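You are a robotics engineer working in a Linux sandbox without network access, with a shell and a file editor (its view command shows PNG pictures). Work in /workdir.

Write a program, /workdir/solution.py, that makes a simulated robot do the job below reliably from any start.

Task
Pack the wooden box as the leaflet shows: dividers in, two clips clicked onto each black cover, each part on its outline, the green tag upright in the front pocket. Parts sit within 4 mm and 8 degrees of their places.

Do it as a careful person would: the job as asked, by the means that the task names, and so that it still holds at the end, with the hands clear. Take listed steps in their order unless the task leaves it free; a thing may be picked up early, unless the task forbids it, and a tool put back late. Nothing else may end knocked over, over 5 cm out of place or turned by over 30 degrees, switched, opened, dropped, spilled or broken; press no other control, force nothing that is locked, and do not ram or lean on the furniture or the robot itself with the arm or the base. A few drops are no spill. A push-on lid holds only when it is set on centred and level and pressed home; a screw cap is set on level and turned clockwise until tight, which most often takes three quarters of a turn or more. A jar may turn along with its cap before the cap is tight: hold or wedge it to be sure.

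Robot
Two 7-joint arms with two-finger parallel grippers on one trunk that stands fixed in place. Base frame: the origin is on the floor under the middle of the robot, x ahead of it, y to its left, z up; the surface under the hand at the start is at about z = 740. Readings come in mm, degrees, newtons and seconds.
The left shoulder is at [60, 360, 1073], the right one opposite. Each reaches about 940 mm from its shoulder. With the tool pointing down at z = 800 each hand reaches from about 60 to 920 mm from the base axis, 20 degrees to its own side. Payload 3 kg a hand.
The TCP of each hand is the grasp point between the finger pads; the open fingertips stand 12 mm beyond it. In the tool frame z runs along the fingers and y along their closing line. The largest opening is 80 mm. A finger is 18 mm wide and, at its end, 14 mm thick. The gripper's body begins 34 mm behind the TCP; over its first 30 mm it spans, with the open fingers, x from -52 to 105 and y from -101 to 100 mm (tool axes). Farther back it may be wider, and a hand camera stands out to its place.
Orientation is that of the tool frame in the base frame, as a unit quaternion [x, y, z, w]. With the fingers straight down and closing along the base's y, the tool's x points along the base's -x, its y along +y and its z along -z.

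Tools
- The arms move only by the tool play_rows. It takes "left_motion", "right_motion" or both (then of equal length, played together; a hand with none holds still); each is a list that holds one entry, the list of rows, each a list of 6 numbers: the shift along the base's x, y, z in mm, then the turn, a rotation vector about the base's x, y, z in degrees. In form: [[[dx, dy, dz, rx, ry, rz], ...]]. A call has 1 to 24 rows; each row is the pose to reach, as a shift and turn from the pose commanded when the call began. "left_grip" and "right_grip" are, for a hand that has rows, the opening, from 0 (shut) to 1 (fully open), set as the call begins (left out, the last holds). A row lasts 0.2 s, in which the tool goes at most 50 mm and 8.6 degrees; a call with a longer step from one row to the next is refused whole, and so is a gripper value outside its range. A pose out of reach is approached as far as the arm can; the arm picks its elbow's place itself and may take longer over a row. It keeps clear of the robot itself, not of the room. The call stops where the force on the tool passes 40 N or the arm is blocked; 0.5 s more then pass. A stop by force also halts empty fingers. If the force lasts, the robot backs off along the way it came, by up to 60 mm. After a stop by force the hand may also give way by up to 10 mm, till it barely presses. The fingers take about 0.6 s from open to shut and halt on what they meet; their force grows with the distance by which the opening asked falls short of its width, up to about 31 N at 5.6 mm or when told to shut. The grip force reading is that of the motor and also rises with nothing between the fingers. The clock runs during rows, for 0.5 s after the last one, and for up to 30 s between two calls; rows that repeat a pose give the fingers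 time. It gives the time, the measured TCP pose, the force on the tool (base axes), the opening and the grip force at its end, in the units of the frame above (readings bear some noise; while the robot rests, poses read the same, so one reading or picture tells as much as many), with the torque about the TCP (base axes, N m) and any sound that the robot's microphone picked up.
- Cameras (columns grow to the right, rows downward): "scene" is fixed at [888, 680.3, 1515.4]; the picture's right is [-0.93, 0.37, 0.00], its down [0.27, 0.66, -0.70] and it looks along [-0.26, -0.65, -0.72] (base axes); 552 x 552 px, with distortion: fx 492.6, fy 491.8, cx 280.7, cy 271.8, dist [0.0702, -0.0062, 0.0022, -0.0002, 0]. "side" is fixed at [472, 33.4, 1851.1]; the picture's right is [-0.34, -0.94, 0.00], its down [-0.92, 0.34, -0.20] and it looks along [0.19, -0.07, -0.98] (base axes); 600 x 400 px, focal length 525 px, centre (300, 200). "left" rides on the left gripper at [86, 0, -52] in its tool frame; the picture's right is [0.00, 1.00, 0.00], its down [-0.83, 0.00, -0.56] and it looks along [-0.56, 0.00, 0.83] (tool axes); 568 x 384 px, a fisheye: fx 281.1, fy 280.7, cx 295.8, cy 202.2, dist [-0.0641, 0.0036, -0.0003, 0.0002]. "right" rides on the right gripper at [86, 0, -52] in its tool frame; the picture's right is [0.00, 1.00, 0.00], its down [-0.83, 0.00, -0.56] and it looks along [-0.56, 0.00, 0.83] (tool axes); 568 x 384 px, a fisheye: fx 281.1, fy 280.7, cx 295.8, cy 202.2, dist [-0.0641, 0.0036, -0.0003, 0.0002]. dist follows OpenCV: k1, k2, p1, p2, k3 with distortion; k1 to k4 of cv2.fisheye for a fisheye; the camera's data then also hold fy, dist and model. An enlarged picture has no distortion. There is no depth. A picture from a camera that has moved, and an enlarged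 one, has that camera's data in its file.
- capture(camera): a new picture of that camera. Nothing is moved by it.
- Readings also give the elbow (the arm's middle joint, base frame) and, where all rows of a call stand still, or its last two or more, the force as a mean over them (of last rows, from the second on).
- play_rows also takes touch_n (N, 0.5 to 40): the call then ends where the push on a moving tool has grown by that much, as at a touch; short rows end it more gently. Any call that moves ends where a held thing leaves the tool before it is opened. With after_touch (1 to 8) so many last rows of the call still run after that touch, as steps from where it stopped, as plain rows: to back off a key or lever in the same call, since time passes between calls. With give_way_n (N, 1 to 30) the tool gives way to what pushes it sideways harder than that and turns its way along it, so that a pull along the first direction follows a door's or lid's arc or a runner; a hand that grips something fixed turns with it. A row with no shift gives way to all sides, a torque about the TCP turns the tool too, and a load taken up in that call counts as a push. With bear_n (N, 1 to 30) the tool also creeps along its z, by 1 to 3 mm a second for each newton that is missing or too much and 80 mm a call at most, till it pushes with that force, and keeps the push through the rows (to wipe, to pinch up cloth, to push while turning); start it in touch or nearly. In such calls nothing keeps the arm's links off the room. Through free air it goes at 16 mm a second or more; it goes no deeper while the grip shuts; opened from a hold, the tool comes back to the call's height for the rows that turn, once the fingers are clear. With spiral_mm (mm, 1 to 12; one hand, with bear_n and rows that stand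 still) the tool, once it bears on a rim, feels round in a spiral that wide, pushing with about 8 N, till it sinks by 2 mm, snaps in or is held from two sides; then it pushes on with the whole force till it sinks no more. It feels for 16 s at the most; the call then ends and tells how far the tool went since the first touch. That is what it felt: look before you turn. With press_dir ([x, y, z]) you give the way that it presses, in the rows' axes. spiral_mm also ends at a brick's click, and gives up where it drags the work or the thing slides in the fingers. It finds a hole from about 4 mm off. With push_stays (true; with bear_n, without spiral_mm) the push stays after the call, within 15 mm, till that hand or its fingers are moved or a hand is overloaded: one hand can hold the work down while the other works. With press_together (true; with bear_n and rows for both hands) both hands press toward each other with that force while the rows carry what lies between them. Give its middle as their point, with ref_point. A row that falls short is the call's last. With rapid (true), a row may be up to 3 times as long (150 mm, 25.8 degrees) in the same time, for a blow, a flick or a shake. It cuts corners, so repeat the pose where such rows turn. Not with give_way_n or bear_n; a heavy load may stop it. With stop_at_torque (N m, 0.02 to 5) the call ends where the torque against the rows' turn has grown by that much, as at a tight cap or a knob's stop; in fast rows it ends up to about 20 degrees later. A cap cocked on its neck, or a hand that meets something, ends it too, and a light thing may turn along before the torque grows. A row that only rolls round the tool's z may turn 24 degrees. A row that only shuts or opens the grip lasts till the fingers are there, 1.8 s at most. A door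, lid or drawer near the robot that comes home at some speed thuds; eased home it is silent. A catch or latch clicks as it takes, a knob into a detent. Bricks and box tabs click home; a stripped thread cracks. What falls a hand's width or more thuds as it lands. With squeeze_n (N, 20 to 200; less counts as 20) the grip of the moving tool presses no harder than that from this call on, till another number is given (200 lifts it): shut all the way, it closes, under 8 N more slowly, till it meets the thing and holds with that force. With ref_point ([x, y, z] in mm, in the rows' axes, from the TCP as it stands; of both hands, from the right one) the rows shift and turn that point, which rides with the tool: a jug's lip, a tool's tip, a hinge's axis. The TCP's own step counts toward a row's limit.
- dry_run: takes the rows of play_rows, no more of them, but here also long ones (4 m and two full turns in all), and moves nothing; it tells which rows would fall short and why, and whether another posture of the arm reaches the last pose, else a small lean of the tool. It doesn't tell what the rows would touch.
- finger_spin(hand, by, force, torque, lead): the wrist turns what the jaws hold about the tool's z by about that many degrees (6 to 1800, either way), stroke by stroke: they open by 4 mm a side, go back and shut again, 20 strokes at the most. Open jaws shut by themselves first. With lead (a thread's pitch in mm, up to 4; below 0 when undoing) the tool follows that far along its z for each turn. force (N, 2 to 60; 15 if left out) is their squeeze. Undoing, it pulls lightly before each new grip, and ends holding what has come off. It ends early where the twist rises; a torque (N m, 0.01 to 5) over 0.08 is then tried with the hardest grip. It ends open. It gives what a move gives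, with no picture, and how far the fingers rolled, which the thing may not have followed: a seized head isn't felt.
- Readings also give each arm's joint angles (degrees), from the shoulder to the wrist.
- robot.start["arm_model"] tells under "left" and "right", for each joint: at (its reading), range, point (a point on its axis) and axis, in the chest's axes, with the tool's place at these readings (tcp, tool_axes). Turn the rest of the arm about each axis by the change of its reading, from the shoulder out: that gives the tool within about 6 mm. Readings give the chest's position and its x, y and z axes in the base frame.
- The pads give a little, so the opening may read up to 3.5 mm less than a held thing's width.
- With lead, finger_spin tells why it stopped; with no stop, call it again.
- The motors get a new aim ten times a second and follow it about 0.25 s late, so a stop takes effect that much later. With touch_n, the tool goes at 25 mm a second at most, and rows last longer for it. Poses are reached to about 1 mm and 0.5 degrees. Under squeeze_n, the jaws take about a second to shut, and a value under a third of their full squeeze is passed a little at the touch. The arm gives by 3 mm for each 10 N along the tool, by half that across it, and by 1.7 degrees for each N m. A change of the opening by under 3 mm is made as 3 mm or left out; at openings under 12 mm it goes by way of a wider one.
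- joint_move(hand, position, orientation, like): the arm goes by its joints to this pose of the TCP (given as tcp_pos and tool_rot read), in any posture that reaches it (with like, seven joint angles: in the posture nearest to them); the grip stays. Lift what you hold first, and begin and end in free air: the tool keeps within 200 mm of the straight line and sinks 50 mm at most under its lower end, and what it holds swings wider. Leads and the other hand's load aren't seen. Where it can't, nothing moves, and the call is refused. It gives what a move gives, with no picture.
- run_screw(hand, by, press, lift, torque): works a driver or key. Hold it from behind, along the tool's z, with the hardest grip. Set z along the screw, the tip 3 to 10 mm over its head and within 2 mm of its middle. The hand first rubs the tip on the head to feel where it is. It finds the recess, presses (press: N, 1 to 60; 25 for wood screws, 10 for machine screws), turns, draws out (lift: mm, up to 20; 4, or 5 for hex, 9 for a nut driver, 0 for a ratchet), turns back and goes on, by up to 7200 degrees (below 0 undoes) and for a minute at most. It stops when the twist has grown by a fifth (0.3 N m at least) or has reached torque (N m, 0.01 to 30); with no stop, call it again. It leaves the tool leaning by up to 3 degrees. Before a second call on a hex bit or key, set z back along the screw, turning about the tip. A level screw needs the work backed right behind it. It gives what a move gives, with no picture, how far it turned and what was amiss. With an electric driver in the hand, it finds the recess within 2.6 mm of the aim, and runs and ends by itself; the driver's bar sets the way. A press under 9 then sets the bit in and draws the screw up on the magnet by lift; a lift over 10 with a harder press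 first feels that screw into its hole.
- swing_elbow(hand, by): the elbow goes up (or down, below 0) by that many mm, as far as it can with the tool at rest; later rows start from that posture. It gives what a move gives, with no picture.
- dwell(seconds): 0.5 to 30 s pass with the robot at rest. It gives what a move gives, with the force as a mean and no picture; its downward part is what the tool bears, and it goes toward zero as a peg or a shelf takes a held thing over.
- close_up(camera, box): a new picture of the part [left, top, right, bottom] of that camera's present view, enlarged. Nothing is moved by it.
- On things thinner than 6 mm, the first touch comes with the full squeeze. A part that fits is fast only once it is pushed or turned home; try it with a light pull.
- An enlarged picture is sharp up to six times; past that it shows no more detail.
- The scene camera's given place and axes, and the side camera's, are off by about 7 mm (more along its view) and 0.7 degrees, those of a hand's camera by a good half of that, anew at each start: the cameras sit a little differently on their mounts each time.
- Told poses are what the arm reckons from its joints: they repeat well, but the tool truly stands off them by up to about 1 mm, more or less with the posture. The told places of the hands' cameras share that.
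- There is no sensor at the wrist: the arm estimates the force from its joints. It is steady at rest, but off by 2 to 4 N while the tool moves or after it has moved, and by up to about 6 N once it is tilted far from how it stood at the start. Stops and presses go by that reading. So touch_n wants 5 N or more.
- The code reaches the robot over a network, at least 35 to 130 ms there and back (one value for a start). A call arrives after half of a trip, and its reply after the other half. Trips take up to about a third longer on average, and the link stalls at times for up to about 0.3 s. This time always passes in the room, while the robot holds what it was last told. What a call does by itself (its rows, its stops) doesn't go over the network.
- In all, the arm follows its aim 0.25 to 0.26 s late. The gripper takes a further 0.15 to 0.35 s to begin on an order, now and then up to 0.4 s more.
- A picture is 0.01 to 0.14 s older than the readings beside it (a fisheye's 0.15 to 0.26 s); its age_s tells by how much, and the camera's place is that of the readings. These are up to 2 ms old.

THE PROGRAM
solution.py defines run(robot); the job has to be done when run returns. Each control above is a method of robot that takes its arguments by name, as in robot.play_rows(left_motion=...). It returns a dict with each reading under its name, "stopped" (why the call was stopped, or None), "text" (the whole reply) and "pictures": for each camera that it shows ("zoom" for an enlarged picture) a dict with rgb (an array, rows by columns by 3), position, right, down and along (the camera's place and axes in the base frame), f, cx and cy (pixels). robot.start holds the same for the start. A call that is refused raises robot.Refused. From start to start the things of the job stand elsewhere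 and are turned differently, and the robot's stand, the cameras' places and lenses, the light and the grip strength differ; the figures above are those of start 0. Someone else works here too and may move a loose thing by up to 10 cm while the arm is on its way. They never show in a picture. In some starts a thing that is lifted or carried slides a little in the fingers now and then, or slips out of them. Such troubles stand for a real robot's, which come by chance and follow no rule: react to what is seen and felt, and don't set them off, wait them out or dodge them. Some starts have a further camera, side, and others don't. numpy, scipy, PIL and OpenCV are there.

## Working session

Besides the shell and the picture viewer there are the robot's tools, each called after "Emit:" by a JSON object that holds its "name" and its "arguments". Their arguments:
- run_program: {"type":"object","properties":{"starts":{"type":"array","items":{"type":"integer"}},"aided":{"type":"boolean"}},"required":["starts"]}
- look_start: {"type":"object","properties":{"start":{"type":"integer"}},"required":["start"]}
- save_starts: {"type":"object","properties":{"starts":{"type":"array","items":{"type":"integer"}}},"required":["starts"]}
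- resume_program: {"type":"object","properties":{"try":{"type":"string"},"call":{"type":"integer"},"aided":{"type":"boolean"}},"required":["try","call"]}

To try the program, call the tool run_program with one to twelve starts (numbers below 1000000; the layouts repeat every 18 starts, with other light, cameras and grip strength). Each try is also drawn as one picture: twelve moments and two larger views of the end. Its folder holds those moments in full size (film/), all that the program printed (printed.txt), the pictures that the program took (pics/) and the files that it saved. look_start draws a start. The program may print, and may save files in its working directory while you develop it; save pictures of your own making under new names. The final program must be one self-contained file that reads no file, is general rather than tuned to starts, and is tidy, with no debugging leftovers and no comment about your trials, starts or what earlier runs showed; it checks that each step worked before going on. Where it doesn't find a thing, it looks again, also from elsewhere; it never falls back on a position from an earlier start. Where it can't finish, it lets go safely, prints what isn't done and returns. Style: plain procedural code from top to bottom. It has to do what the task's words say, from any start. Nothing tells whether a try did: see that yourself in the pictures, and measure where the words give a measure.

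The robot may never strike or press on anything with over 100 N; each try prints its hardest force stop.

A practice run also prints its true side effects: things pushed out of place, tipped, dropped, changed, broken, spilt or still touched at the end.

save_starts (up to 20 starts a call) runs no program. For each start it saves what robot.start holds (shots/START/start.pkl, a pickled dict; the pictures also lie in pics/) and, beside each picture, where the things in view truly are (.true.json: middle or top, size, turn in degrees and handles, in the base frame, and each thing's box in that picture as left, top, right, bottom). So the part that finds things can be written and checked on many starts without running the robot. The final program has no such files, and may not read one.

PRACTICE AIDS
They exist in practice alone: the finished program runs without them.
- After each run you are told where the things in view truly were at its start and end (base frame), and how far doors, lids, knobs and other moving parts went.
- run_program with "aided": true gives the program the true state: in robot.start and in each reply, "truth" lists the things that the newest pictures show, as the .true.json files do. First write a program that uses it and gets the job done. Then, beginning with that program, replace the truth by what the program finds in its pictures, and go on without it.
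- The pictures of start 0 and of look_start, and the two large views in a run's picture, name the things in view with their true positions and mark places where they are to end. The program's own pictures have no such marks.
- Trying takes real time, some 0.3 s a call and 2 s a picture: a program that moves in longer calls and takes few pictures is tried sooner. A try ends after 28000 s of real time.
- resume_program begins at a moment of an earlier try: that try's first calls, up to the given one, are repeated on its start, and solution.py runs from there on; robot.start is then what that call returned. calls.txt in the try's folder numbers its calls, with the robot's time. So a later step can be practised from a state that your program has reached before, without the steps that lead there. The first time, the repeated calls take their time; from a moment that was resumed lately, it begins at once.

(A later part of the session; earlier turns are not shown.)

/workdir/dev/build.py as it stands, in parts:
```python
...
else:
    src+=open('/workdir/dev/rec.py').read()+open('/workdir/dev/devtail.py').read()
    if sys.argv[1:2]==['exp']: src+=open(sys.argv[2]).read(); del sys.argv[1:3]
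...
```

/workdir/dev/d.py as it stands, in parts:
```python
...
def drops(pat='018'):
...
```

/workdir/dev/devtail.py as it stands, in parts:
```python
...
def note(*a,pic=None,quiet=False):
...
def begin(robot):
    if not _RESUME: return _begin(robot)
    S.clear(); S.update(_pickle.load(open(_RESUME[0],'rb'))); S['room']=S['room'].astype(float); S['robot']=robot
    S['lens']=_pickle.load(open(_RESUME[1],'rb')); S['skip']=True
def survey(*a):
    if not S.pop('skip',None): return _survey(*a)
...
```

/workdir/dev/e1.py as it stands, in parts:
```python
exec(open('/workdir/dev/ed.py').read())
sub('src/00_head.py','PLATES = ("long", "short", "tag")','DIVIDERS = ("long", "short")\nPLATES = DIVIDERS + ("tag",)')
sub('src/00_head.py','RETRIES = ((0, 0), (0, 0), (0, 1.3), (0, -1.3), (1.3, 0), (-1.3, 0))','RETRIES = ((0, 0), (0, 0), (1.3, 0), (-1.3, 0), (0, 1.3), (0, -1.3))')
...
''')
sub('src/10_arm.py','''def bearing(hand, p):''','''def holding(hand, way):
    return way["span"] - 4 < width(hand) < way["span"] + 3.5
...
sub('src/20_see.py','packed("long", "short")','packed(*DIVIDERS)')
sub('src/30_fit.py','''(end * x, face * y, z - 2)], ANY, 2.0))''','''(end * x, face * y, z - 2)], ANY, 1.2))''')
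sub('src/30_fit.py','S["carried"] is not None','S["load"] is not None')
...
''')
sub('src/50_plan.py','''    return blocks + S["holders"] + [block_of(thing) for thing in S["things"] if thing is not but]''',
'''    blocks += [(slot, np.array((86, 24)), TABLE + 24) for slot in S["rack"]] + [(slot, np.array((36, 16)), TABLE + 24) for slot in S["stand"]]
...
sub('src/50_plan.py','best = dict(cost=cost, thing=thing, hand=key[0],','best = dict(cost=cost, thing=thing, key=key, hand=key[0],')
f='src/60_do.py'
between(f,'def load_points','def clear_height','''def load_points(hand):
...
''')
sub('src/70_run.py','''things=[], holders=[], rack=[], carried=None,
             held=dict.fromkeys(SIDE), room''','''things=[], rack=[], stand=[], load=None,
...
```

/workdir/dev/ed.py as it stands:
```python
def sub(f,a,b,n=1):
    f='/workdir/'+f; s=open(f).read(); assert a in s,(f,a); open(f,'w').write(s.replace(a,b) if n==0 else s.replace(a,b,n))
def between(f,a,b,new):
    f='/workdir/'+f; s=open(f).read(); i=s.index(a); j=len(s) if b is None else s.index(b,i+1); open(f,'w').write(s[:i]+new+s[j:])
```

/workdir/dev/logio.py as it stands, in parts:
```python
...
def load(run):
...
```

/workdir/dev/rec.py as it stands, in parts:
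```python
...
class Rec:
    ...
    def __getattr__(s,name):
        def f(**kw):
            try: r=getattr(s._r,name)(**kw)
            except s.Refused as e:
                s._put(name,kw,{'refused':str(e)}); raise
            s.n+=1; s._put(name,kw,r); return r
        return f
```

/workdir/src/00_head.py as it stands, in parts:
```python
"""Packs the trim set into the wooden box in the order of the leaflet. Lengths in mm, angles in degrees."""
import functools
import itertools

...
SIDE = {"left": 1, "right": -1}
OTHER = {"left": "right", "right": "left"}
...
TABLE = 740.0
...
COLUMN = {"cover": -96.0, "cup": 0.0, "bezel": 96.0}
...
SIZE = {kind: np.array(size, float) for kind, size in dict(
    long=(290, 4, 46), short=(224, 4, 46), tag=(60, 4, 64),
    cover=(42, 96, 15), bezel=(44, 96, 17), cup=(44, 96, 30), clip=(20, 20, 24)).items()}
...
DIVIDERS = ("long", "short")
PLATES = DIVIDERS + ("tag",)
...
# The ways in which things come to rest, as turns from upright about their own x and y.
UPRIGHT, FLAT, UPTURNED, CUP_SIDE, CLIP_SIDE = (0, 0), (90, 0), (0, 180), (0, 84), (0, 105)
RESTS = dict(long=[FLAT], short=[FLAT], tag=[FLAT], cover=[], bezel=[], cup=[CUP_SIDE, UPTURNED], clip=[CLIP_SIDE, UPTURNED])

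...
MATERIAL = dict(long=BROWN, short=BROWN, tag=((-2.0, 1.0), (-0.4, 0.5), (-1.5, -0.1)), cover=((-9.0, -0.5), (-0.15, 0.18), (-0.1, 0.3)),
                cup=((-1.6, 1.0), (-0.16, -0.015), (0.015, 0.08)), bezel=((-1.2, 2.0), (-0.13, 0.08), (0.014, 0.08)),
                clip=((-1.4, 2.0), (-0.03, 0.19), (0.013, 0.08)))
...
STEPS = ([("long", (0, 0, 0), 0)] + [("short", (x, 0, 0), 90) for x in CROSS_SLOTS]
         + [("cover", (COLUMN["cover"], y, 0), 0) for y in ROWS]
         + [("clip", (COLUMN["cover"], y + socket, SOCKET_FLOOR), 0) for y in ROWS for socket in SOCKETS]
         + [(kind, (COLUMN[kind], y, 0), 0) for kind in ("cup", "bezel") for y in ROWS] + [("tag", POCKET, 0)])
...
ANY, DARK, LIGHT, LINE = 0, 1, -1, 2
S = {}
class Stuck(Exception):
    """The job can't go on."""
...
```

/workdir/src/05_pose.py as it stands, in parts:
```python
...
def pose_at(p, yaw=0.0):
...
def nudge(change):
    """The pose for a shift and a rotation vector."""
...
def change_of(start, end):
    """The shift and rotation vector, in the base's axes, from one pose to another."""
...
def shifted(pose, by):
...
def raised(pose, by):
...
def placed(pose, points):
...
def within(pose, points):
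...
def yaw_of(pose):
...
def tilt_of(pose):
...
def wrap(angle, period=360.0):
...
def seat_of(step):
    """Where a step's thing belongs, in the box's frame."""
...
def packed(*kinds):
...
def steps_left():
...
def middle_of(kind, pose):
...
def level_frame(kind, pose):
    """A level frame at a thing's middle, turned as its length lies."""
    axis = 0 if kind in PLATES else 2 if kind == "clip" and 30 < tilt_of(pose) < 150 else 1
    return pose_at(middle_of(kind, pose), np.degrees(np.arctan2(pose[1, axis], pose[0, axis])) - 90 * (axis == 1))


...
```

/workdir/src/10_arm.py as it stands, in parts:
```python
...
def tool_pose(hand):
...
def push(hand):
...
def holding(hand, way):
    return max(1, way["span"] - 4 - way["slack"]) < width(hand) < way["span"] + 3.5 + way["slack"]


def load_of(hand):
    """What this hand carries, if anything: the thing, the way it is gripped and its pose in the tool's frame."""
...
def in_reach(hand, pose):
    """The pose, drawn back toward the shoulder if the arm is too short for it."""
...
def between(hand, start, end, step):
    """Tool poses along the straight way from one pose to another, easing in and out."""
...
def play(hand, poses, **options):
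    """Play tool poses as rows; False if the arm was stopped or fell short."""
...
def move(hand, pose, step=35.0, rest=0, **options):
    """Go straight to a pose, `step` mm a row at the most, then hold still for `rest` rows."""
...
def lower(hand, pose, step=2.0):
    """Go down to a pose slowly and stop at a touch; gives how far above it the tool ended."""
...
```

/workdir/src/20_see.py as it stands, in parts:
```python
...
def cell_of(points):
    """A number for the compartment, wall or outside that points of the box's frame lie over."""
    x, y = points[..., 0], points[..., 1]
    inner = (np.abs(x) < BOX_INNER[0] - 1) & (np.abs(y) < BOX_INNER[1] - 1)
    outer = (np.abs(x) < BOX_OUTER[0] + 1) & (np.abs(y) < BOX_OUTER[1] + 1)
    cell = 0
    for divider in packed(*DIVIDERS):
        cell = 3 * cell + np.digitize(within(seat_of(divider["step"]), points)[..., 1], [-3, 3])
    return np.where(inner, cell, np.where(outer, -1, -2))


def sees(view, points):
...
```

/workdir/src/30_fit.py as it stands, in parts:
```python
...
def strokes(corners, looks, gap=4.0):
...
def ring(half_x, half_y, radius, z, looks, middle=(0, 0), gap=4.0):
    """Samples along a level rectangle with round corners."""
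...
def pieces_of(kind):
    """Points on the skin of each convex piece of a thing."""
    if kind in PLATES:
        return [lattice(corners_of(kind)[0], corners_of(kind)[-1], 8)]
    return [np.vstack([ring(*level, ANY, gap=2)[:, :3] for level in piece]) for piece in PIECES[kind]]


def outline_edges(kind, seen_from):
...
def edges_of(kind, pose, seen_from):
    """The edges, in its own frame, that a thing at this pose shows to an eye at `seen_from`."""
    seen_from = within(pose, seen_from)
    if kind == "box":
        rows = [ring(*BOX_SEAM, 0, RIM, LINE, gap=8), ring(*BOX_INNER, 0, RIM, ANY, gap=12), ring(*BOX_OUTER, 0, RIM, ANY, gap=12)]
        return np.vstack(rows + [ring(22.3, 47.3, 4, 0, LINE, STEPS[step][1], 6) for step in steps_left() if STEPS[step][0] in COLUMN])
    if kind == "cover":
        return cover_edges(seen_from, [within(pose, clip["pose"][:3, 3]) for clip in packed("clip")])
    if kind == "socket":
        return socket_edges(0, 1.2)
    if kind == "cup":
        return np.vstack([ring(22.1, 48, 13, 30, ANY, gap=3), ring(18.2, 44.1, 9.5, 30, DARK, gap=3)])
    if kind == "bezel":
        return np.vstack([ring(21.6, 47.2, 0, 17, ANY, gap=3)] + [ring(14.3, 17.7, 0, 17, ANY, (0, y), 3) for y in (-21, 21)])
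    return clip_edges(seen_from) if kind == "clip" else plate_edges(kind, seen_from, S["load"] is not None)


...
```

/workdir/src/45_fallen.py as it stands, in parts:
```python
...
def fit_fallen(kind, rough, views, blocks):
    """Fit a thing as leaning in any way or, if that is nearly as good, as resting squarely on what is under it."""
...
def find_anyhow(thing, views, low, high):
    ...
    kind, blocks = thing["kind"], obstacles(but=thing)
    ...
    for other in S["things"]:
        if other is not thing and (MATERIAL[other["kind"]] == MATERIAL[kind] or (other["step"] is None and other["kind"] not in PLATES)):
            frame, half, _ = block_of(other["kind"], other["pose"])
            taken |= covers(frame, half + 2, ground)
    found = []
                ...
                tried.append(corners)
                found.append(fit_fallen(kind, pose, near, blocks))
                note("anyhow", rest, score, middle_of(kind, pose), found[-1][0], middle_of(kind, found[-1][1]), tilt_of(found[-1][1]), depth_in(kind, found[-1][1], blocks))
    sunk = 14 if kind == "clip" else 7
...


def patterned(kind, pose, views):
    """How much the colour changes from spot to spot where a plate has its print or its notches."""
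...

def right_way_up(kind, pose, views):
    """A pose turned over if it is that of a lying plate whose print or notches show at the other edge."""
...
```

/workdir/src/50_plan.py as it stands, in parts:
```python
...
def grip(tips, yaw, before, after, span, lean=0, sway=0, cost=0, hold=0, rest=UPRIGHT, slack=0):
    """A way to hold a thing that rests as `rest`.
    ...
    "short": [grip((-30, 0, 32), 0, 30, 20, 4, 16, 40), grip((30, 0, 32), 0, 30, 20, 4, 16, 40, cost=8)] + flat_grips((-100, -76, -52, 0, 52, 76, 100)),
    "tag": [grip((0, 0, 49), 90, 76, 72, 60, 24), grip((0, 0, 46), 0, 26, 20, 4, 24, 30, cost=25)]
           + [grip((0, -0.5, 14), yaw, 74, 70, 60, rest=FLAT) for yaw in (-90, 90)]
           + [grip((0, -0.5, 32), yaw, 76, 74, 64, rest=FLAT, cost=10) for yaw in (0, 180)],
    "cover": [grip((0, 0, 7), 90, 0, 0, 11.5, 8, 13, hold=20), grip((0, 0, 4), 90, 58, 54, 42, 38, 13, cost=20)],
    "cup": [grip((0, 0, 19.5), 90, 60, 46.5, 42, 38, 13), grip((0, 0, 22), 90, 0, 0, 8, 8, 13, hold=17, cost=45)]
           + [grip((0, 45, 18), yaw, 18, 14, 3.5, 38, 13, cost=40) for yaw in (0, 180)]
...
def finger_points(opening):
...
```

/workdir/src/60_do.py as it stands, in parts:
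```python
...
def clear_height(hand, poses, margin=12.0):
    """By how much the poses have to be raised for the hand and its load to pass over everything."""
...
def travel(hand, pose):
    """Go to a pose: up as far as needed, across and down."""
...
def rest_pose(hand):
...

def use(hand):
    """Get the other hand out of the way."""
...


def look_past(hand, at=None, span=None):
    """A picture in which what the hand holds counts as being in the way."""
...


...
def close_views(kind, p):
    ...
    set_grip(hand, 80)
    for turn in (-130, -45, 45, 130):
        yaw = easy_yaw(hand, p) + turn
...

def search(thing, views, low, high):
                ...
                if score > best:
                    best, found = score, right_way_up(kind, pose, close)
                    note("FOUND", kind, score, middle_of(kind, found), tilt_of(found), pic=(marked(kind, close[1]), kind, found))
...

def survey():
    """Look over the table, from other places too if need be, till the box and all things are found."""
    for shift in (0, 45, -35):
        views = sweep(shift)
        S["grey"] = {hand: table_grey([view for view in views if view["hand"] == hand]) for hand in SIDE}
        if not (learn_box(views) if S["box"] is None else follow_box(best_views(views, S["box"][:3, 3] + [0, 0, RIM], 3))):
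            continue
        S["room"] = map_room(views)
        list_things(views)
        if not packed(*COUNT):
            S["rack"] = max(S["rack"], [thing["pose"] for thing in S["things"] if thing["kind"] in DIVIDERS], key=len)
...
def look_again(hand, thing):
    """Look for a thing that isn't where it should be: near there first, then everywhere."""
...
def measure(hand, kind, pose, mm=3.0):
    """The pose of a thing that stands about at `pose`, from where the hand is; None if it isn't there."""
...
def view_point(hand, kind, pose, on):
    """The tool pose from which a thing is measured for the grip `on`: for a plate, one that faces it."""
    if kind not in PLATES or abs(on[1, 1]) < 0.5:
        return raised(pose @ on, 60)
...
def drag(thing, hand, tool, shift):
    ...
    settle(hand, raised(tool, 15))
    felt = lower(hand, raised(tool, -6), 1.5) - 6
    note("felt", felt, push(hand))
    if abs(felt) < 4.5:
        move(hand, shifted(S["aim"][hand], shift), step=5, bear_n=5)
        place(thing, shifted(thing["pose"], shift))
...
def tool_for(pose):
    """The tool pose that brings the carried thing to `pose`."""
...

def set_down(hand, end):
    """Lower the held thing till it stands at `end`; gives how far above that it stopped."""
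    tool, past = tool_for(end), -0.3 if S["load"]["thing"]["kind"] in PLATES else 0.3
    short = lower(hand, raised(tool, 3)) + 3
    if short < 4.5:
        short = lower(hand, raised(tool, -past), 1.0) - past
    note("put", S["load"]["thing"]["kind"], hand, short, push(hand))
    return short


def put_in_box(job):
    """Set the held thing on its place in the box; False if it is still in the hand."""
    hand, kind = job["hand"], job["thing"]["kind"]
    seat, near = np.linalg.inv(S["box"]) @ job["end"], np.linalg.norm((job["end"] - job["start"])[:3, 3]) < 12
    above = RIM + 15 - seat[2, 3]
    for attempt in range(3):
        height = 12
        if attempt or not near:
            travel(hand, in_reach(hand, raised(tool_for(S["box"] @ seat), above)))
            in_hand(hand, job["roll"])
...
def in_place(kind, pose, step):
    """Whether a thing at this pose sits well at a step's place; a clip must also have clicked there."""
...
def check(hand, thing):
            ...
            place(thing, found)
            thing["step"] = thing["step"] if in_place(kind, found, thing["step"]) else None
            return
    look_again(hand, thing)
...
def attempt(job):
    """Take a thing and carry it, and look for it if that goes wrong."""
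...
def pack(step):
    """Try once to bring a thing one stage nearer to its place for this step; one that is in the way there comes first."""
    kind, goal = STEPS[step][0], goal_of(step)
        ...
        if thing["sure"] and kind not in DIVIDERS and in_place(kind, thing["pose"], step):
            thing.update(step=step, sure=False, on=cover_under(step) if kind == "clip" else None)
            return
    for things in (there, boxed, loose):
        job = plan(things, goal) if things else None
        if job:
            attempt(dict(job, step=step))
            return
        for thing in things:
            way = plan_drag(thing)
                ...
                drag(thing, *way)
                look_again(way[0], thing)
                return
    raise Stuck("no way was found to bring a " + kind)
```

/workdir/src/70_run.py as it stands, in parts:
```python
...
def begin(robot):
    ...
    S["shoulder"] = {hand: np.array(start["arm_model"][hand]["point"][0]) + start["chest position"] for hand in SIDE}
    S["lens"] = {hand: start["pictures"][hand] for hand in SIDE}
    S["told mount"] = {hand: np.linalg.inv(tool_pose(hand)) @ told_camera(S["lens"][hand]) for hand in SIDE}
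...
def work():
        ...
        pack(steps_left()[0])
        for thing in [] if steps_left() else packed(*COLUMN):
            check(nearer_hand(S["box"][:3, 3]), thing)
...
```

View /workdir/dev/m.png

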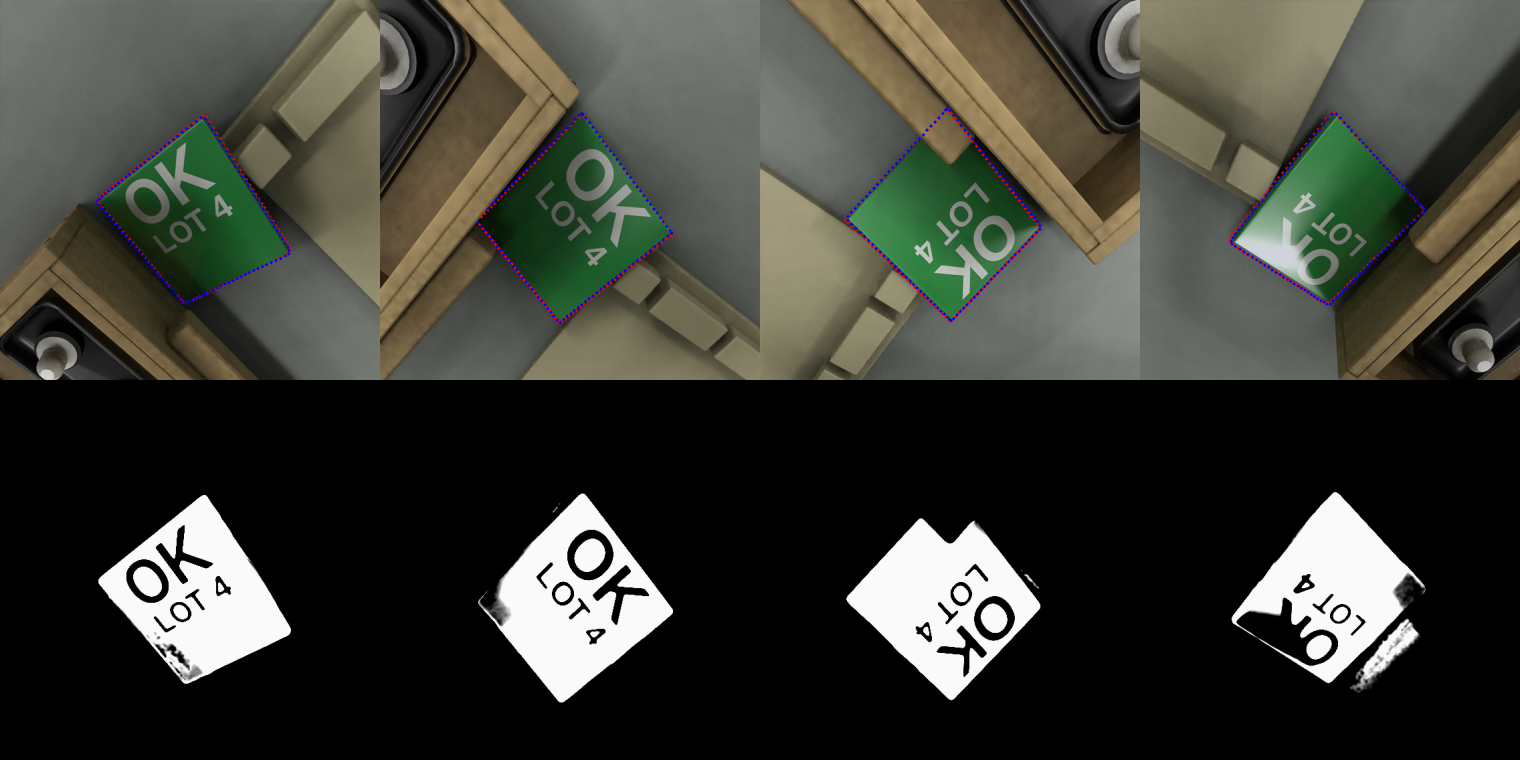

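```bash
cd /workdir; grep -h " take " runs/01[569]*/notes.txt | awk '{k=$3; w=$6; c[k" "int(w+0.5)]++} END{for(k in c) printf "%s:%d  ",k,c[k]; print ""}' | tr -s ' ' ; cp -r src old/src_019; cd dev; python - <<'E'
from ed import *
sub('src/00_head.py','import functools\n','import contextlib\nimport functools\n')
sub('src/00_head.py','''UPRIGHT, FLAT, UPTURNED, CUP_SIDE, CLIP_SIDE = (0, 0), (90, 0), (0, 180), (0, 84), (0, 105)
RESTS = dict(long=[FLAT], short=[FLAT], tag=[FLAT],''','''UPRIGHT, FLAT, UPTURNED, TAG_SIDE, CUP_SIDE, CLIP_SIDE = (0, 0), (90, 0), (0, 180), (0, 90), (0, 84), (0, 105)
RESTS = dict(long=[FLAT], short=[FLAT], tag=[FLAT, TAG_SIDE],''')
sub('src/05_pose.py','''    axis = 0 if kind in PLATES else 2 if kind == "clip" and 30 < tilt_of(pose) < 150 else 1
''','''    if kind in PLATES:
        axis = 0 if abs(pose[2, 0]) < 0.7 else 2
    else:
        axis = 2 if kind == "clip" and 30 < tilt_of(pose) < 150 else 1
''')
sub('src/30_fit.py','''        return np.vstack(rows + [ring(22.3, 47.3, 4, 0, LINE, STEPS[step][1], 6) for step in steps_left() if STEPS[step][0] in COLUMN])
''','''        for divider in packed(*DIVIDERS):
            x, y, z = SIZE[divider["kind"]] / [2, 2, 1] - [8, 0, 0]
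            rows += [strokes(placed(seat_of(divider["step"]), [(-x, side, z), (x, side, z)]), ANY, 6) for side in (-y, y)]
        return np.vstack(rows + [ring(22.3, 47.3, 4, 0, LINE, STEPS[step][1], 6) for step in steps_left() if STEPS[step][0] in COLUMN])
''')
# finder
sub('src/45_fallen.py','''        if other is not thing and (MATERIAL[other["kind"]] == MATERIAL[kind] or (other["step"] is None and other["kind"] not in PLATES)):
''','''        alike = MATERIAL[other["kind"]] == MATERIAL[kind] or {kind, other["kind"]} == {"cup", "bezel"}
        if other is not thing and (alike or (other["step"] is None and other["kind"] not in PLATES)):
''')
between('src/45_fallen.py','def right_way_up',None,'''def right_way_up(kind, score, pose, views):
    """A plate's pose, turned over if its print or notches show at the other edge, and its score with the print counted in."""
    if kind not in PLATES or (kind in DIVIDERS and tilt_of(pose) < 45):
        return score, pose
    ways = [(patterned(kind, turned, views), turned) for turned in (pose, pose @ nudge([0, 0, SIZE[kind][2], 0, 180, 0]))]
    pattern, pose = max(ways, key=lambda way: way[0])
    note("way up", kind, score, tilt_of(pose), *[way[0] for way in ways])
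    return score + 0.2 * (min(pattern, 1.2) - 1) * (kind == "tag"), pose
''')
sub('src/45_fallen.py','''                found.append(fit_fallen(kind, pose, near, blocks))
''','''                found.append(right_way_up(kind, *fit_fallen(kind, pose, near, blocks), [view["marked"] for view in near]))
''')
sub('src/60_do.py','best, found = score, right_way_up(kind, pose, close)','best, found = score, pose')
sub('src/60_do.py','for turn in (-130, -45, 45, 130):','for turn in (-115, -40, 40, 115):')
sub('src/50_plan.py','''           + [grip((0, -0.5, 32), yaw, 76, 74, 64, rest=FLAT, cost=10) for yaw in (0, 180)],
''','''           + [grip((0, -0.5, 32), yaw, 76, 74, 64, rest=FLAT, cost=10) for yaw in (0, 180)]
           + [grip(tips, yaw, 26, 20, 4, rest=rest) for tips, rest in (((-17, 0, 22), TAG_SIDE), ((0, 0, 13), UPTURNED)) for yaw in (0, 180)],
''')
sub('src/60_do.py','if kind not in PLATES or abs(on[1, 1]) < 0.5:','if kind not in PLATES or abs(on[1, 1]) < 0.5 or tilt_of(pose) > 45:')
sub('src/10_arm.py','way["span"] + 3.5 + way["slack"]','way["span"] + 2.5 + way["slack"]')
# posture
between('src/60_do.py','def use(hand):','def look_past','''def straighten(hand):
    """Give an arm its first posture back if its elbow has wandered round."""
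    if abs(S["read"][hand + "_joint angles"][2]) < 45 or S["load"]:
        return
    pose = shifted(rest_pose(hand), [50, -SIDE[hand] * 120, 0])
    travel(hand, in_reach(hand, raised(S["aim"][hand], (pose - S["aim"][hand])[2, 3])))
    note("straighten", hand, S["read"][hand + "_joint angles"])
    with contextlib.suppress(S["robot"].Refused):
        S["read"] = S["robot"].joint_move(hand=hand, position=pose[:3, 3].tolist(), like=S["posture"][hand],
                                          orientation=Rotation.from_matrix(pose[:3, :3]).as_quat().tolist())
        S["aim"][hand] = tool_pose(hand)
    note("straightened", hand, S["read"][hand + "_joint angles"], S["read"]["stopped"])


def use(hand):
    """Get the other hand out of the way and this one ready."""
    other = OTHER[hand]
    straighten(other)
    if np.abs(change_of(S["aim"][other], rest_pose(other))).max() > 5:
        travel(other, rest_pose(other))
    straighten(hand)


''')
sub('src/70_run.py','''    S["lens"] =''','''    S["posture"] = {hand: start[hand + "_joint angles"] for hand in SIDE}
    S["lens"] =''')
# drag
sub('src/60_do.py','''    felt = lower(hand, raised(tool, -6), 1.5) - 6
    note("felt", felt, push(hand))
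    if abs(felt) < 4.5:
''','''    depth = placed(tool, finger_points(0))[:, 2].min() - TABLE
    felt = lower(hand, raised(tool, -depth), 1.5) - depth
    note("felt", felt, depth, push(hand))
    if 1 - depth < felt < 4.5:
''')
# tag seating
between('src/60_do.py','def set_down(hand, end):','def put_in_box','''def set_down(hand, end):
    """Lower the held thing till it stands at `end`, feeling for the slot with the tag; gives how far above that it stopped."""
    kind, short = S["load"]["thing"]["kind"], 0
    past = -0.3 if kind in PLATES else 0.3
    for aside in (0, 1.5, -1.5, 3, -3) if kind == "tag" and tilt_of(end) < 4 else (0,):
        tool = tool_for(end @ pose_at([0, aside, 0]))
        if aside:
            move(hand, raised(S["aim"][hand], 6), step=6)
            move(hand, raised(tool, short + 5), step=3, rest=1)
        short = lower(hand, raised(tool, 3)) + 3
        if short < 4.5:
            short = lower(hand, raised(tool, -past), 1.0) - past
        note("put", kind, hand, short, push(hand), aside)
        if short < 4.5:
            break
    return short


''')
sub('src/60_do.py','''            thing["step"] = thing["step"] if in_place(kind, found, thing["step"]) else None
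''','''            if not in_place(kind, found, thing["step"]):
                thing.update(step=None, sure=True)
''')
sub('src/60_do.py','''    """Try once to bring a thing one stage nearer to its place for this step; one that is in the way there comes first."""''','''    """Try once to bring a thing one stage nearer to its place for this step, first one that is in the way there; False if there is no way."""''')
sub('src/60_do.py','''if kind == "clip" else None)
            return
''','''if kind == "clip" else None)
            return True
''')
sub('src/60_do.py','''            attempt(dict(job, step=step))
            return
''','''            attempt(dict(job, step=step))
            return True
''')
sub('src/60_do.py','''                look_again(way[0], thing)
                return
    raise Stuck("no way was found to bring a " + kind)
''','''                look_again(way[0], thing)
                return True
    return False
''')
between('src/70_run.py','    survey()\n    for _ in range(50)','        for thing in []','''    survey()
    blocked = []
    for _ in range(50):
        step = steps_left()[0]
        if not pack(step):
            if blocked.count(step) == 2:
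                raise Stuck("no way was found to bring a " + STEPS[step][0])
            blocked.append(step)
            survey()
''')
sub('dev/devtail.py',"S['skip']=True","S['skip']=True\n    S.setdefault('posture',{h:_pickle.load(open(_RESUME[1].replace('lens','log'),'rb'))[2][h+'_joint angles'] for h in SIDE})")
E
sed -n 8,26p ../src/70_run.py; cat t10.py d.py
```

```text
cover 13:2 bezel 9:1 cover 14:7 cover 15:2 tag 59:19 tag 4:1 bezel 0:2 long 3:28 bezel 43:2 cup 40:4 long 4:4 long 45:2 cup 2:1 tag 60:2 cup 41:28 clip 10:4 tag 63:7 clip 11:124 cover 10:36 short 3:52 cover 20:2 bezel 7:33 cover 11:31 short 4:7 bezel 8:3 cover 7:3 cover 12:9 
    S.update(robot=robot, read=start, heard="", box=None, things=[], rack=[], stand=[], load=None,
             attempts=[0] * len(STEPS), clicked=set(), room=np.zeros(grid(MAP_LOW, MAP_HIGH, MAP_PITCH).shape[:2]))
    S["aim"] = {hand: tool_pose(hand) for hand in SIDE}
    S["shoulder"] = {hand: np.array(start["arm_model"][hand]["point"][0]) + start["chest position"] for hand in SIDE}
    S["posture"] = {hand: start[hand + "_joint angles"] for hand in SIDE}
    S["lens"] = {hand: start["pictures"][hand] for hand in SIDE}
    S["told mount"] = {hand: np.linalg.inv(tool_pose(hand)) @ told_camera(S["lens"][hand]) for hand in SIDE}
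    S["mount"] = dict(S["told mount"])


def work():
    """Do the steps in their order, and at the end look once more at the parts on their outlines."""
    survey()
    blocked = []
    for _ in range(50):
        step = steps_left()[0]
        if not pack(step):
            if blocked.count(step) == 2:
                raise Stuck("no way was found to bring a " + STEPS[step][0])
from d import *
import h,d as dm
from multiprocessing import Pool
D=drops()
def one(i):
    d=D[i]; thing=setup(d); k=d['kind']; c=np.array(d['t']['centre']); t0=time.time(); out='%d %s tilt %d z %d:'%(i,k,d['t']['tilt'],c[2]); log=[]
    h.note=lambda *a,**kw: log.append(' '.join(str(np.round(x,2)) if isinstance(x,(float,np.ndarray)) else str(x) for x in a[1:]))
    p=d['p'][:2]; p=c[:2]+np.clip(p-c[:2],-140,140)
    res={}
    for name,V,m,r in(('far',d['far'],p,170),('near',d['near'],c[:2]+4,20)):
        if len(sys.argv)>2 and name not in sys.argv[2]: continue
        F=h.find_anyhow(thing,V,m-r,m+r); F=[(q,right_way_up(k,P,V) if j==0 else P) for j,(q,P) in enumerate(F)]; res[name]=F
        E=[np.linalg.norm(middle_of(k,P)-c) for q,P in F]
        rank=[j for j,e in enumerate(E) if e<20]
        out+=' %s rank %s'%(name,rank[:1])+(' q%.2f e%.1f tilt%d'%(F[rank[0]][0],E[rank[0]],tilt_of(F[rank[0]][1])) if rank else '')
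        wrong=[q for (q,P),e in zip(F,E) if e>=20 or abs(tilt_of(P)-d['t']['tilt'])>25]
        out+=' wrong %.2f |'%max(wrong,default=0)
        bad=not F or E[0]>(20 if name=='far' else 3) or (name=='near' and (abs(tilt_of(F[0][1])-d['t']['tilt'])>8 or F[0][0]<0.55))
        if bad: out+='BAD'
    if 'v' in sys.argv[-1]: out+=' true '+str(c)+'\n  '+'\n  '.join(log)
    return out+' %.0fs'%(time.time()-t0),res
if __name__=='__main__':
    cv2.setNumThreads(1)
    I=eval(sys.argv[1]); R={}
    with Pool(2) as P:
        for i,(o,res) in zip(I,P.imap(one,I)):
            R[i]=res
            if 'BAD' in o or len(I)<25: print(o,flush=True)
    pickle.dump(R,open('/tmp/res.pkl','wb'))
from h import *
def drops(pat='018'):
    D=[]
    for f in sorted(glob.glob(f'/workdir/runs/{pat}*/drops.pkl'),key=lambda f:int(f.split('start')[1].split('/')[0])):
        for d in pickle.load(open(f,'rb')):
            d['run']=f.split('/')[-2]; D.append(d)
    return D
def setup(d):
    S.clear(); S.update(pickle.loads(pickle.dumps(d['S']))); S['room']=d['room'].astype(float)
    for v in d['far']+d['near']: v['colour']=v['rgb'].astype(np.float32)
    return S['things'][d['index']]
```

```bash
cd /workdir/dev; python - <<'E'
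from ed import *
sub('src/10_arm.py','way["span"] + 2.5 + way["slack"]','way["span"] + 3.5 + way["slack"]')
sub('src/50_plan.py','grip((0, 0, 49), 90, 76, 72, 60, 24)','grip((0, 0, 49), 90, 76, 72, 60, 24, slack=-1)')
sub('src/50_plan.py','yaw, 74, 70, 60, rest=FLAT)','yaw, 74, 70, 60, rest=FLAT, slack=-1)')
sub('src/50_plan.py','yaw, 76, 74, 64, rest=FLAT, cost=10)','yaw, 76, 74, 64, rest=FLAT, slack=-1, cost=10)')
sub('dev/t10.py',' F=[(q,right_way_up(k,P,V) if j==0 else P) for j,(q,P) in enumerate(F)];','')
E
I=$(python -c "
from d import *
print([i for i,d in enumerate(drops()) if d['kind'] in PLATES])"); OMP_NUM_THREADS=1 python t10.py "$I" far,near; python t15.py 019_start142 659 tag "(691,86)"; python t15.py 019_start142 729 tag "(622,36)";  python t15.py 019_start142 778 tag "(533,-283)"; python t15.py 019_start142 1196 tag "(641,55)"
```

```text
9 tag tilt 0 z 830: far rank [0] q0.93 e2.0 tilt1 wrong 0.81 | near rank [0] q1.03 e0.5 tilt0 wrong 0.54 | 25s
18 tag tilt 90 z 753: far rank [0] q0.72 e2.5 tilt82 wrong 0.63 | near rank [0] q0.87 e0.8 tilt89 wrong 0.37 | 31s
28 tag tilt 0 z 778: far rank [0] q0.71 e0.5 tilt0 wrong 0.52 | near rank [0] q0.70 e0.7 tilt0 wrong 0.55 | 32s
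37 tag tilt 0 z 792: far rank [0] q0.88 e1.2 tilt1 wrong 0.71 | near rank [0] q0.84 e0.7 tilt0 wrong 0.60 | 32s
47 tag tilt 90 z 748: far rank [0] q0.84 e0.7 tilt90 wrong 0.46 | near rank [0] q0.89 e1.5 tilt90 wrong 0.43 | 27s
48 long tilt 90 z 762: far rank [0] q0.86 e0.8 tilt89 wrong 0.65 | near rank [0] q0.78 e0.6 tilt89 wrong 0.65 | 40s
49 short tilt 3 z 781: far rank [2] q0.75 e3.9 tilt2 wrong 0.77 |BAD near rank [0] q0.87 e0.7 tilt3 wrong 0.76 | 27s
50 short tilt 0 z 773: far rank [0] q0.80 e17.2 tilt0 wrong 0.62 | near rank [0] q0.92 e0.5 tilt0 wrong 0.85 | 22s
55 tag tilt 90 z 748: far rank [0] q0.91 e1.3 tilt89 wrong 0.34 | near rank [0] q0.95 e0.3 tilt90 wrong 0.32 | 24s
56 short tilt 0 z 783: far rank [0] q0.75 e1.6 tilt1 wrong 0.73 | near rank [0] q0.71 e1.2 tilt0 wrong 0.25 | 24s
61 tag tilt 0 z 792: far rank [0] q0.82 e1.0 tilt2 wrong 0.71 | near rank [0] q0.87 e0.5 tilt0 wrong 0.59 | 26s
62 short tilt 90 z 742: far rank [3] q0.58 e0.9 tilt89 wrong 0.83 |BAD near rank [0] q0.58 e1.1 tilt89 wrong 0.52 | 24s
68 tag tilt 0 z 792: far rank [0] q0.57 e4.0 tilt6 wrong 0.54 | near rank [0] q0.72 e1.6 tilt1 wrong 0.49 | 19s
76 short tilt 8 z 806: far rank [1] q0.78 e1.8 tilt7 wrong 0.92 |BAD near rank [0] q0.95 e18.2 tilt3 wrong 0.69 |BAD 24s
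81 tag tilt 91 z 813: far rank [0] q0.75 e0.8 tilt90 wrong 0.41 | near rank [0] q0.93 e0.8 tilt89 wrong 0.48 | 26s
0.9081936421814868 [691.02  88.34 776.  ] 89.99999999999999 0.0
0.9053919152456119 [691.02  88.34 776.  ] 90.00000000000003 0.0
0.8761141558921427 [690.9  88.3 776. ] 90.00000000000003 0.0
0.8929024705186226 [620.67  35.58 790.5 ] 90.00000000000003 0.0
0.8928970182621689 [620.67  35.58 790.5 ] 90.00000000000003 0.0
0.8905973791687709 [620.68  35.58 790.5 ] 89.99999999999999 0.0
0.6763047173538723 [ 533.17 -280.2   770.  ] 89.99999999999999 -4.879518896336641
0.6703193890198629 [ 533.16 -280.22  770.  ] 90.00000000000003 -4.862705948660842
0.5743711457720511 [ 532.96 -282.75  771.2 ] 179.17128068633502 -4.874655087580578
0.9585925426230824 [641.22  55.56 758.74] 90.25491374479182 0.226872490055257
0.9571797535703905 [641.22  55.58 758.74] 90.31490132760631 0.1923732984379285
0.9555733578592445 [641.21  55.57 758.75] 90.26660977618704 0.2312597511788681
```

```bash
cd /workdir; sed -n '657,662p' runs/019_start142/calls.txt | cut -c1-150; ls runs/019_start142/state06*; cat > dev/x4.py <<'E'

_work=work
def work():
    for t in S['things']:
        if t['step'] is None and t['kind']=='tag': look_again('right',t)
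    _work()
_in_hand=in_hand
def in_hand(hand,roll):
    _in_hand(hand,roll); load=S['load']; k=load['thing']['kind']
    for t in S['robot'].truth or []:
        if k in t['name']:
            p=tool_pose(hand)@load['pose']; e=(middle_of(k,p)-t['centre'])
            if np.linalg.norm(e)<20: note('  truth',k,e@tool_pose(hand)[:3,:3],'tilt',tilt_of(p),t['tilt'],wrap(yaw_of(p)-t['yaw'],180))
E
python - <<'E'
import sys; sys.path.insert(0,'dev')
from ed import *
sub('dev/rec.py',"s.n+=1; s._put","s.n+=1; s.truth=r.get('truth'); s._put")
sub('dev/rec.py',"s.n=0\n","s.n=0; s.truth=None\n")
E
python dev/build.py exp dev/x4.py 019_start142 659
```

```text
657 1203.2 s close_up
658 1206.9 s play_rows
659 1206.9 s close_up
660 1222.0 s play_rows
661 1223.0 s play_rows
662 1228.4 s play_rows
runs/019_start142/state0605.pkl
runs/019_start142/state0630.pkl
runs/019_start142/state0659.pkl
2011 lines
```

Emit:
{"name": "resume_program", "arguments": {"try": "019_start142", "call": 659, "aided": true}}

```text
start 142: the program ran to its end; ended at 1437 s after 113 calls; force stops 0; side effects: none; picture: runs/020_start142/film.png
truly, at the start (base frame, mm): wooden set box middle [669.0, -213.0, 769.0], turned -97.0 degrees; long divider middle [695.0, 30.0, 769.0], turned 0.0 degrees; short divider middle [695.0, 120.0, 769.0], turned 0.0 degrees; short divider middle [695.0, 75.0, 769.0], turned 0.0 degrees; black trim cover middle [607.0, -442.0, 747.0], turned -72.0 degrees; grey pull cup middle [821.0, -495.0, 755.0], turned 91.0 degrees; silver switch bezel middle [438.0, -434.0, 748.0], turned 41.0 degrees; black trim cover middle [736.0, -431.0, 747.0], turned -91.0 degrees; grey pull cup middle [581.0, -609.0, 755.0], turned -54.0 degrees; silver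 switch bezel middle [798.0, -606.0, 748.0], turned -137.0 degrees; green lot tag middle [785.0, 205.0, 778.0], turned -90.0 degrees; white cover clip middle [421.0, 166.0, 752.0], turned -1.0 degrees; white cover clip middle [562.0, 148.0, 752.0], turned 95.0 degrees; white cover clip middle [639.0, 240.0, 752.0], turned -95.0 degrees; white cover clip middle [725.0, 182.0, 752.0], turned -11.0 degrees; blue stock tote middle [670.0, 400.0, 777.0], turned -90.0 degrees
truly, at the end (base frame, mm): wooden set box middle [669.0, -213.0, 769.0], turned -97.0 degrees; long divider middle [673.0, -214.0, 773.0], turned -97.0 degrees; short divider middle [667.0, -262.0, 773.0], turned -7.0 degrees; short divider middle [679.0, -166.0, 773.0], turned -7.0 degrees; black trim cover middle [630.0, -111.0, 757.0], turned -97.0 degrees; grey pull cup middle [728.0, -222.0, 765.0], turned 83.0 degrees; silver switch bezel middle [717.0, -316.0, 758.0], turned 82.0 degrees; black trim cover middle [738.0, -127.0, 757.0], turned -97.0 degrees; grey pull cup middle [619.0, -208.0, 765.0], turned -97.0 degrees; silver switch bezel middle [607.0, -301.0, 758.0], turned -97.0 degrees; green lot tag middle [541.0, -283.0, 792.0], turned -97.0 degrees; white cover clip middle [606.0, -108.0, 771.0], turned -32.0 degrees; white cover clip middle [654.0, -114.0, 771.0], turned -84.0 degrees; white cover clip middle [714.0, -124.0, 771.0], turned 173.0 degrees; white cover clip middle [761.0, -130.0, 771.0], turned 150.0 degrees; blue stock tote middle [670.0, 400.0, 777.0], turned -90.0 degrees
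The box is packed.
```

```bash
cd /workdir; cat > dev/nt.sh <<'E'
#!/bin/bash
# nt.sh run from to [width]
grep -v " press \|anyhow\|way up\| box \[\|measure.*True\| socket " /workdir/runs/$1/notes.txt | sed 's/stopped in row \([0-9]*\) ([a-z ]*): the force on the tool changed by as much.*tool got/touch r\1/; /straighten/!s/ \[[^][]*, [^][]*, [^][]*, [^][]*, [^][]*, [^][]*, [^][]*\]$//' | grep -v "touch r" | awk -F'[# ]' -v a=${2:-0} -v b=${3:-99999} '$2>=a && $2<=b' | cut -c1-${4:-140}
E
dev/nt.sh 020_start142
```

```text
#19 FOUND tag 0.89 [691.0 87.9 776.0] 90.00
#19 == job tag right 6 0 0 [692.1 55.9] [620.7 29.5] False True 63.82
#31 take tag right 0.30 3.20 1.40
#45 handover [0.1 0.4 0.5 0.1 0.3 0.2] 3.40 [1.7, 1.4, 1.4]
#50 in hand tag [-0.0 -0.1 0.0 -0.0 0.0 -0.2] 0.91 0.99 1.26
#50   truth tag [-0.3 -0.3 -0.1] tilt 0.23 1 0.19
#56 put tag left -0.12 3.20 0
#59 == job tag right 0 0 0 [620.7 29.5] [541.2 -283.2] True False 6.15
#60 straighten left [87.9, 47.4, -77.2, 94.2, 47.1, 77.5, 3.1]
#61 straightened left [-19.5, -7.8, 23.5, 129.8, 3.9, 67.4, 1.8] None
#71 take tag right 0.30 59.20 1.30
#74 in hand tag [-0.4 0.7 -0.0 -0.5 -0.2 0.6] 0.60 0.77 1.16
#74   truth tag [0.0 0.4 -0.8] tilt 0.32 0 -0.59
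#81 put tag right 0.72 2.40 0
#88 CHECK tag [-0.4 0.9 0.0] 0.18
#92 CHECK cover [1.2 -2.0 -0.0] 0.10
#96 CHECK cover [-1.0 -0.9 -0.0] -0.19
#100 CHECK bezel [-0.4 1.7 0.0] -0.40
#104 CHECK bezel [-1.1 0.3 -0.0] -0.22
#108 CHECK cup [0.9 0.8 -0.0] 0.27
#112 CHECK cup [0.2 0.6 -0.0] 0.16
```

```bash
cd /workdir; cat > dev/x3.py <<'E'

_travel=travel; _drop={}
_P=dict(clip=0.55,cup=0.6,long=0.4,short=0.35,tag=0.8,cover=0.25,bezel=0.25)
def travel(hand,pose):
    load=load_of(hand)
    if load and not load['thing'].get('tried') and not _RESUME:
        if 'rng' not in _drop: _drop['rng']=np.random.default_rng(int(S['box'][0,3]*1000))
        rng=_drop['rng']; load['thing']['tried']=True
        if rng.random()<_P[load['thing']['kind']]:
            start=S['aim'][hand]; level=max(start[2,3],pose[2,3]); ends=[raised(e,level-e[2,3]) for e in(start,pose)]
            lift=clear_height(hand,between(hand,*ends,12)+ends); ends=[in_reach(hand,raised(e,lift)) for e in ends]
            rows=between(hand,start,ends[0],20)+between(hand,*ends,35); n=len(rows); rows+=[rows[-1]]*4
            k=int(rng.integers(0,n))
            if k: play(hand,rows[:k])
            note('INJECT',load['thing']['kind'],k,n)
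            play(hand,rows[k:k+4],**{hand+'_grip':max(0,load['way']['span']+(9 if load['way']['hold']==0 else -9))/80})
    return _travel(hand,pose)
_search=search
def search(thing,views,low,high):
    r=_search(thing,views,low,high); k=thing['kind']
    T=[t for t in S['robot'].truth or [] if k in t['name']]
    if T:
        p=middle_of(k,thing['pose']); t=min(T,key=lambda t:np.linalg.norm(p-t['centre']))
        note('  truth',r,k,np.array(t['centre']),'err',p-t['centre'],'tilt',t['tilt'],tilt_of(thing['pose']),'box',within(S['box'],p))
    return r
_run2=_run
def _run(robot):
    _drop.clear(); _run2(robot)
E
python dev/build.py exp dev/x3.py
```

```text
2026 lines
```

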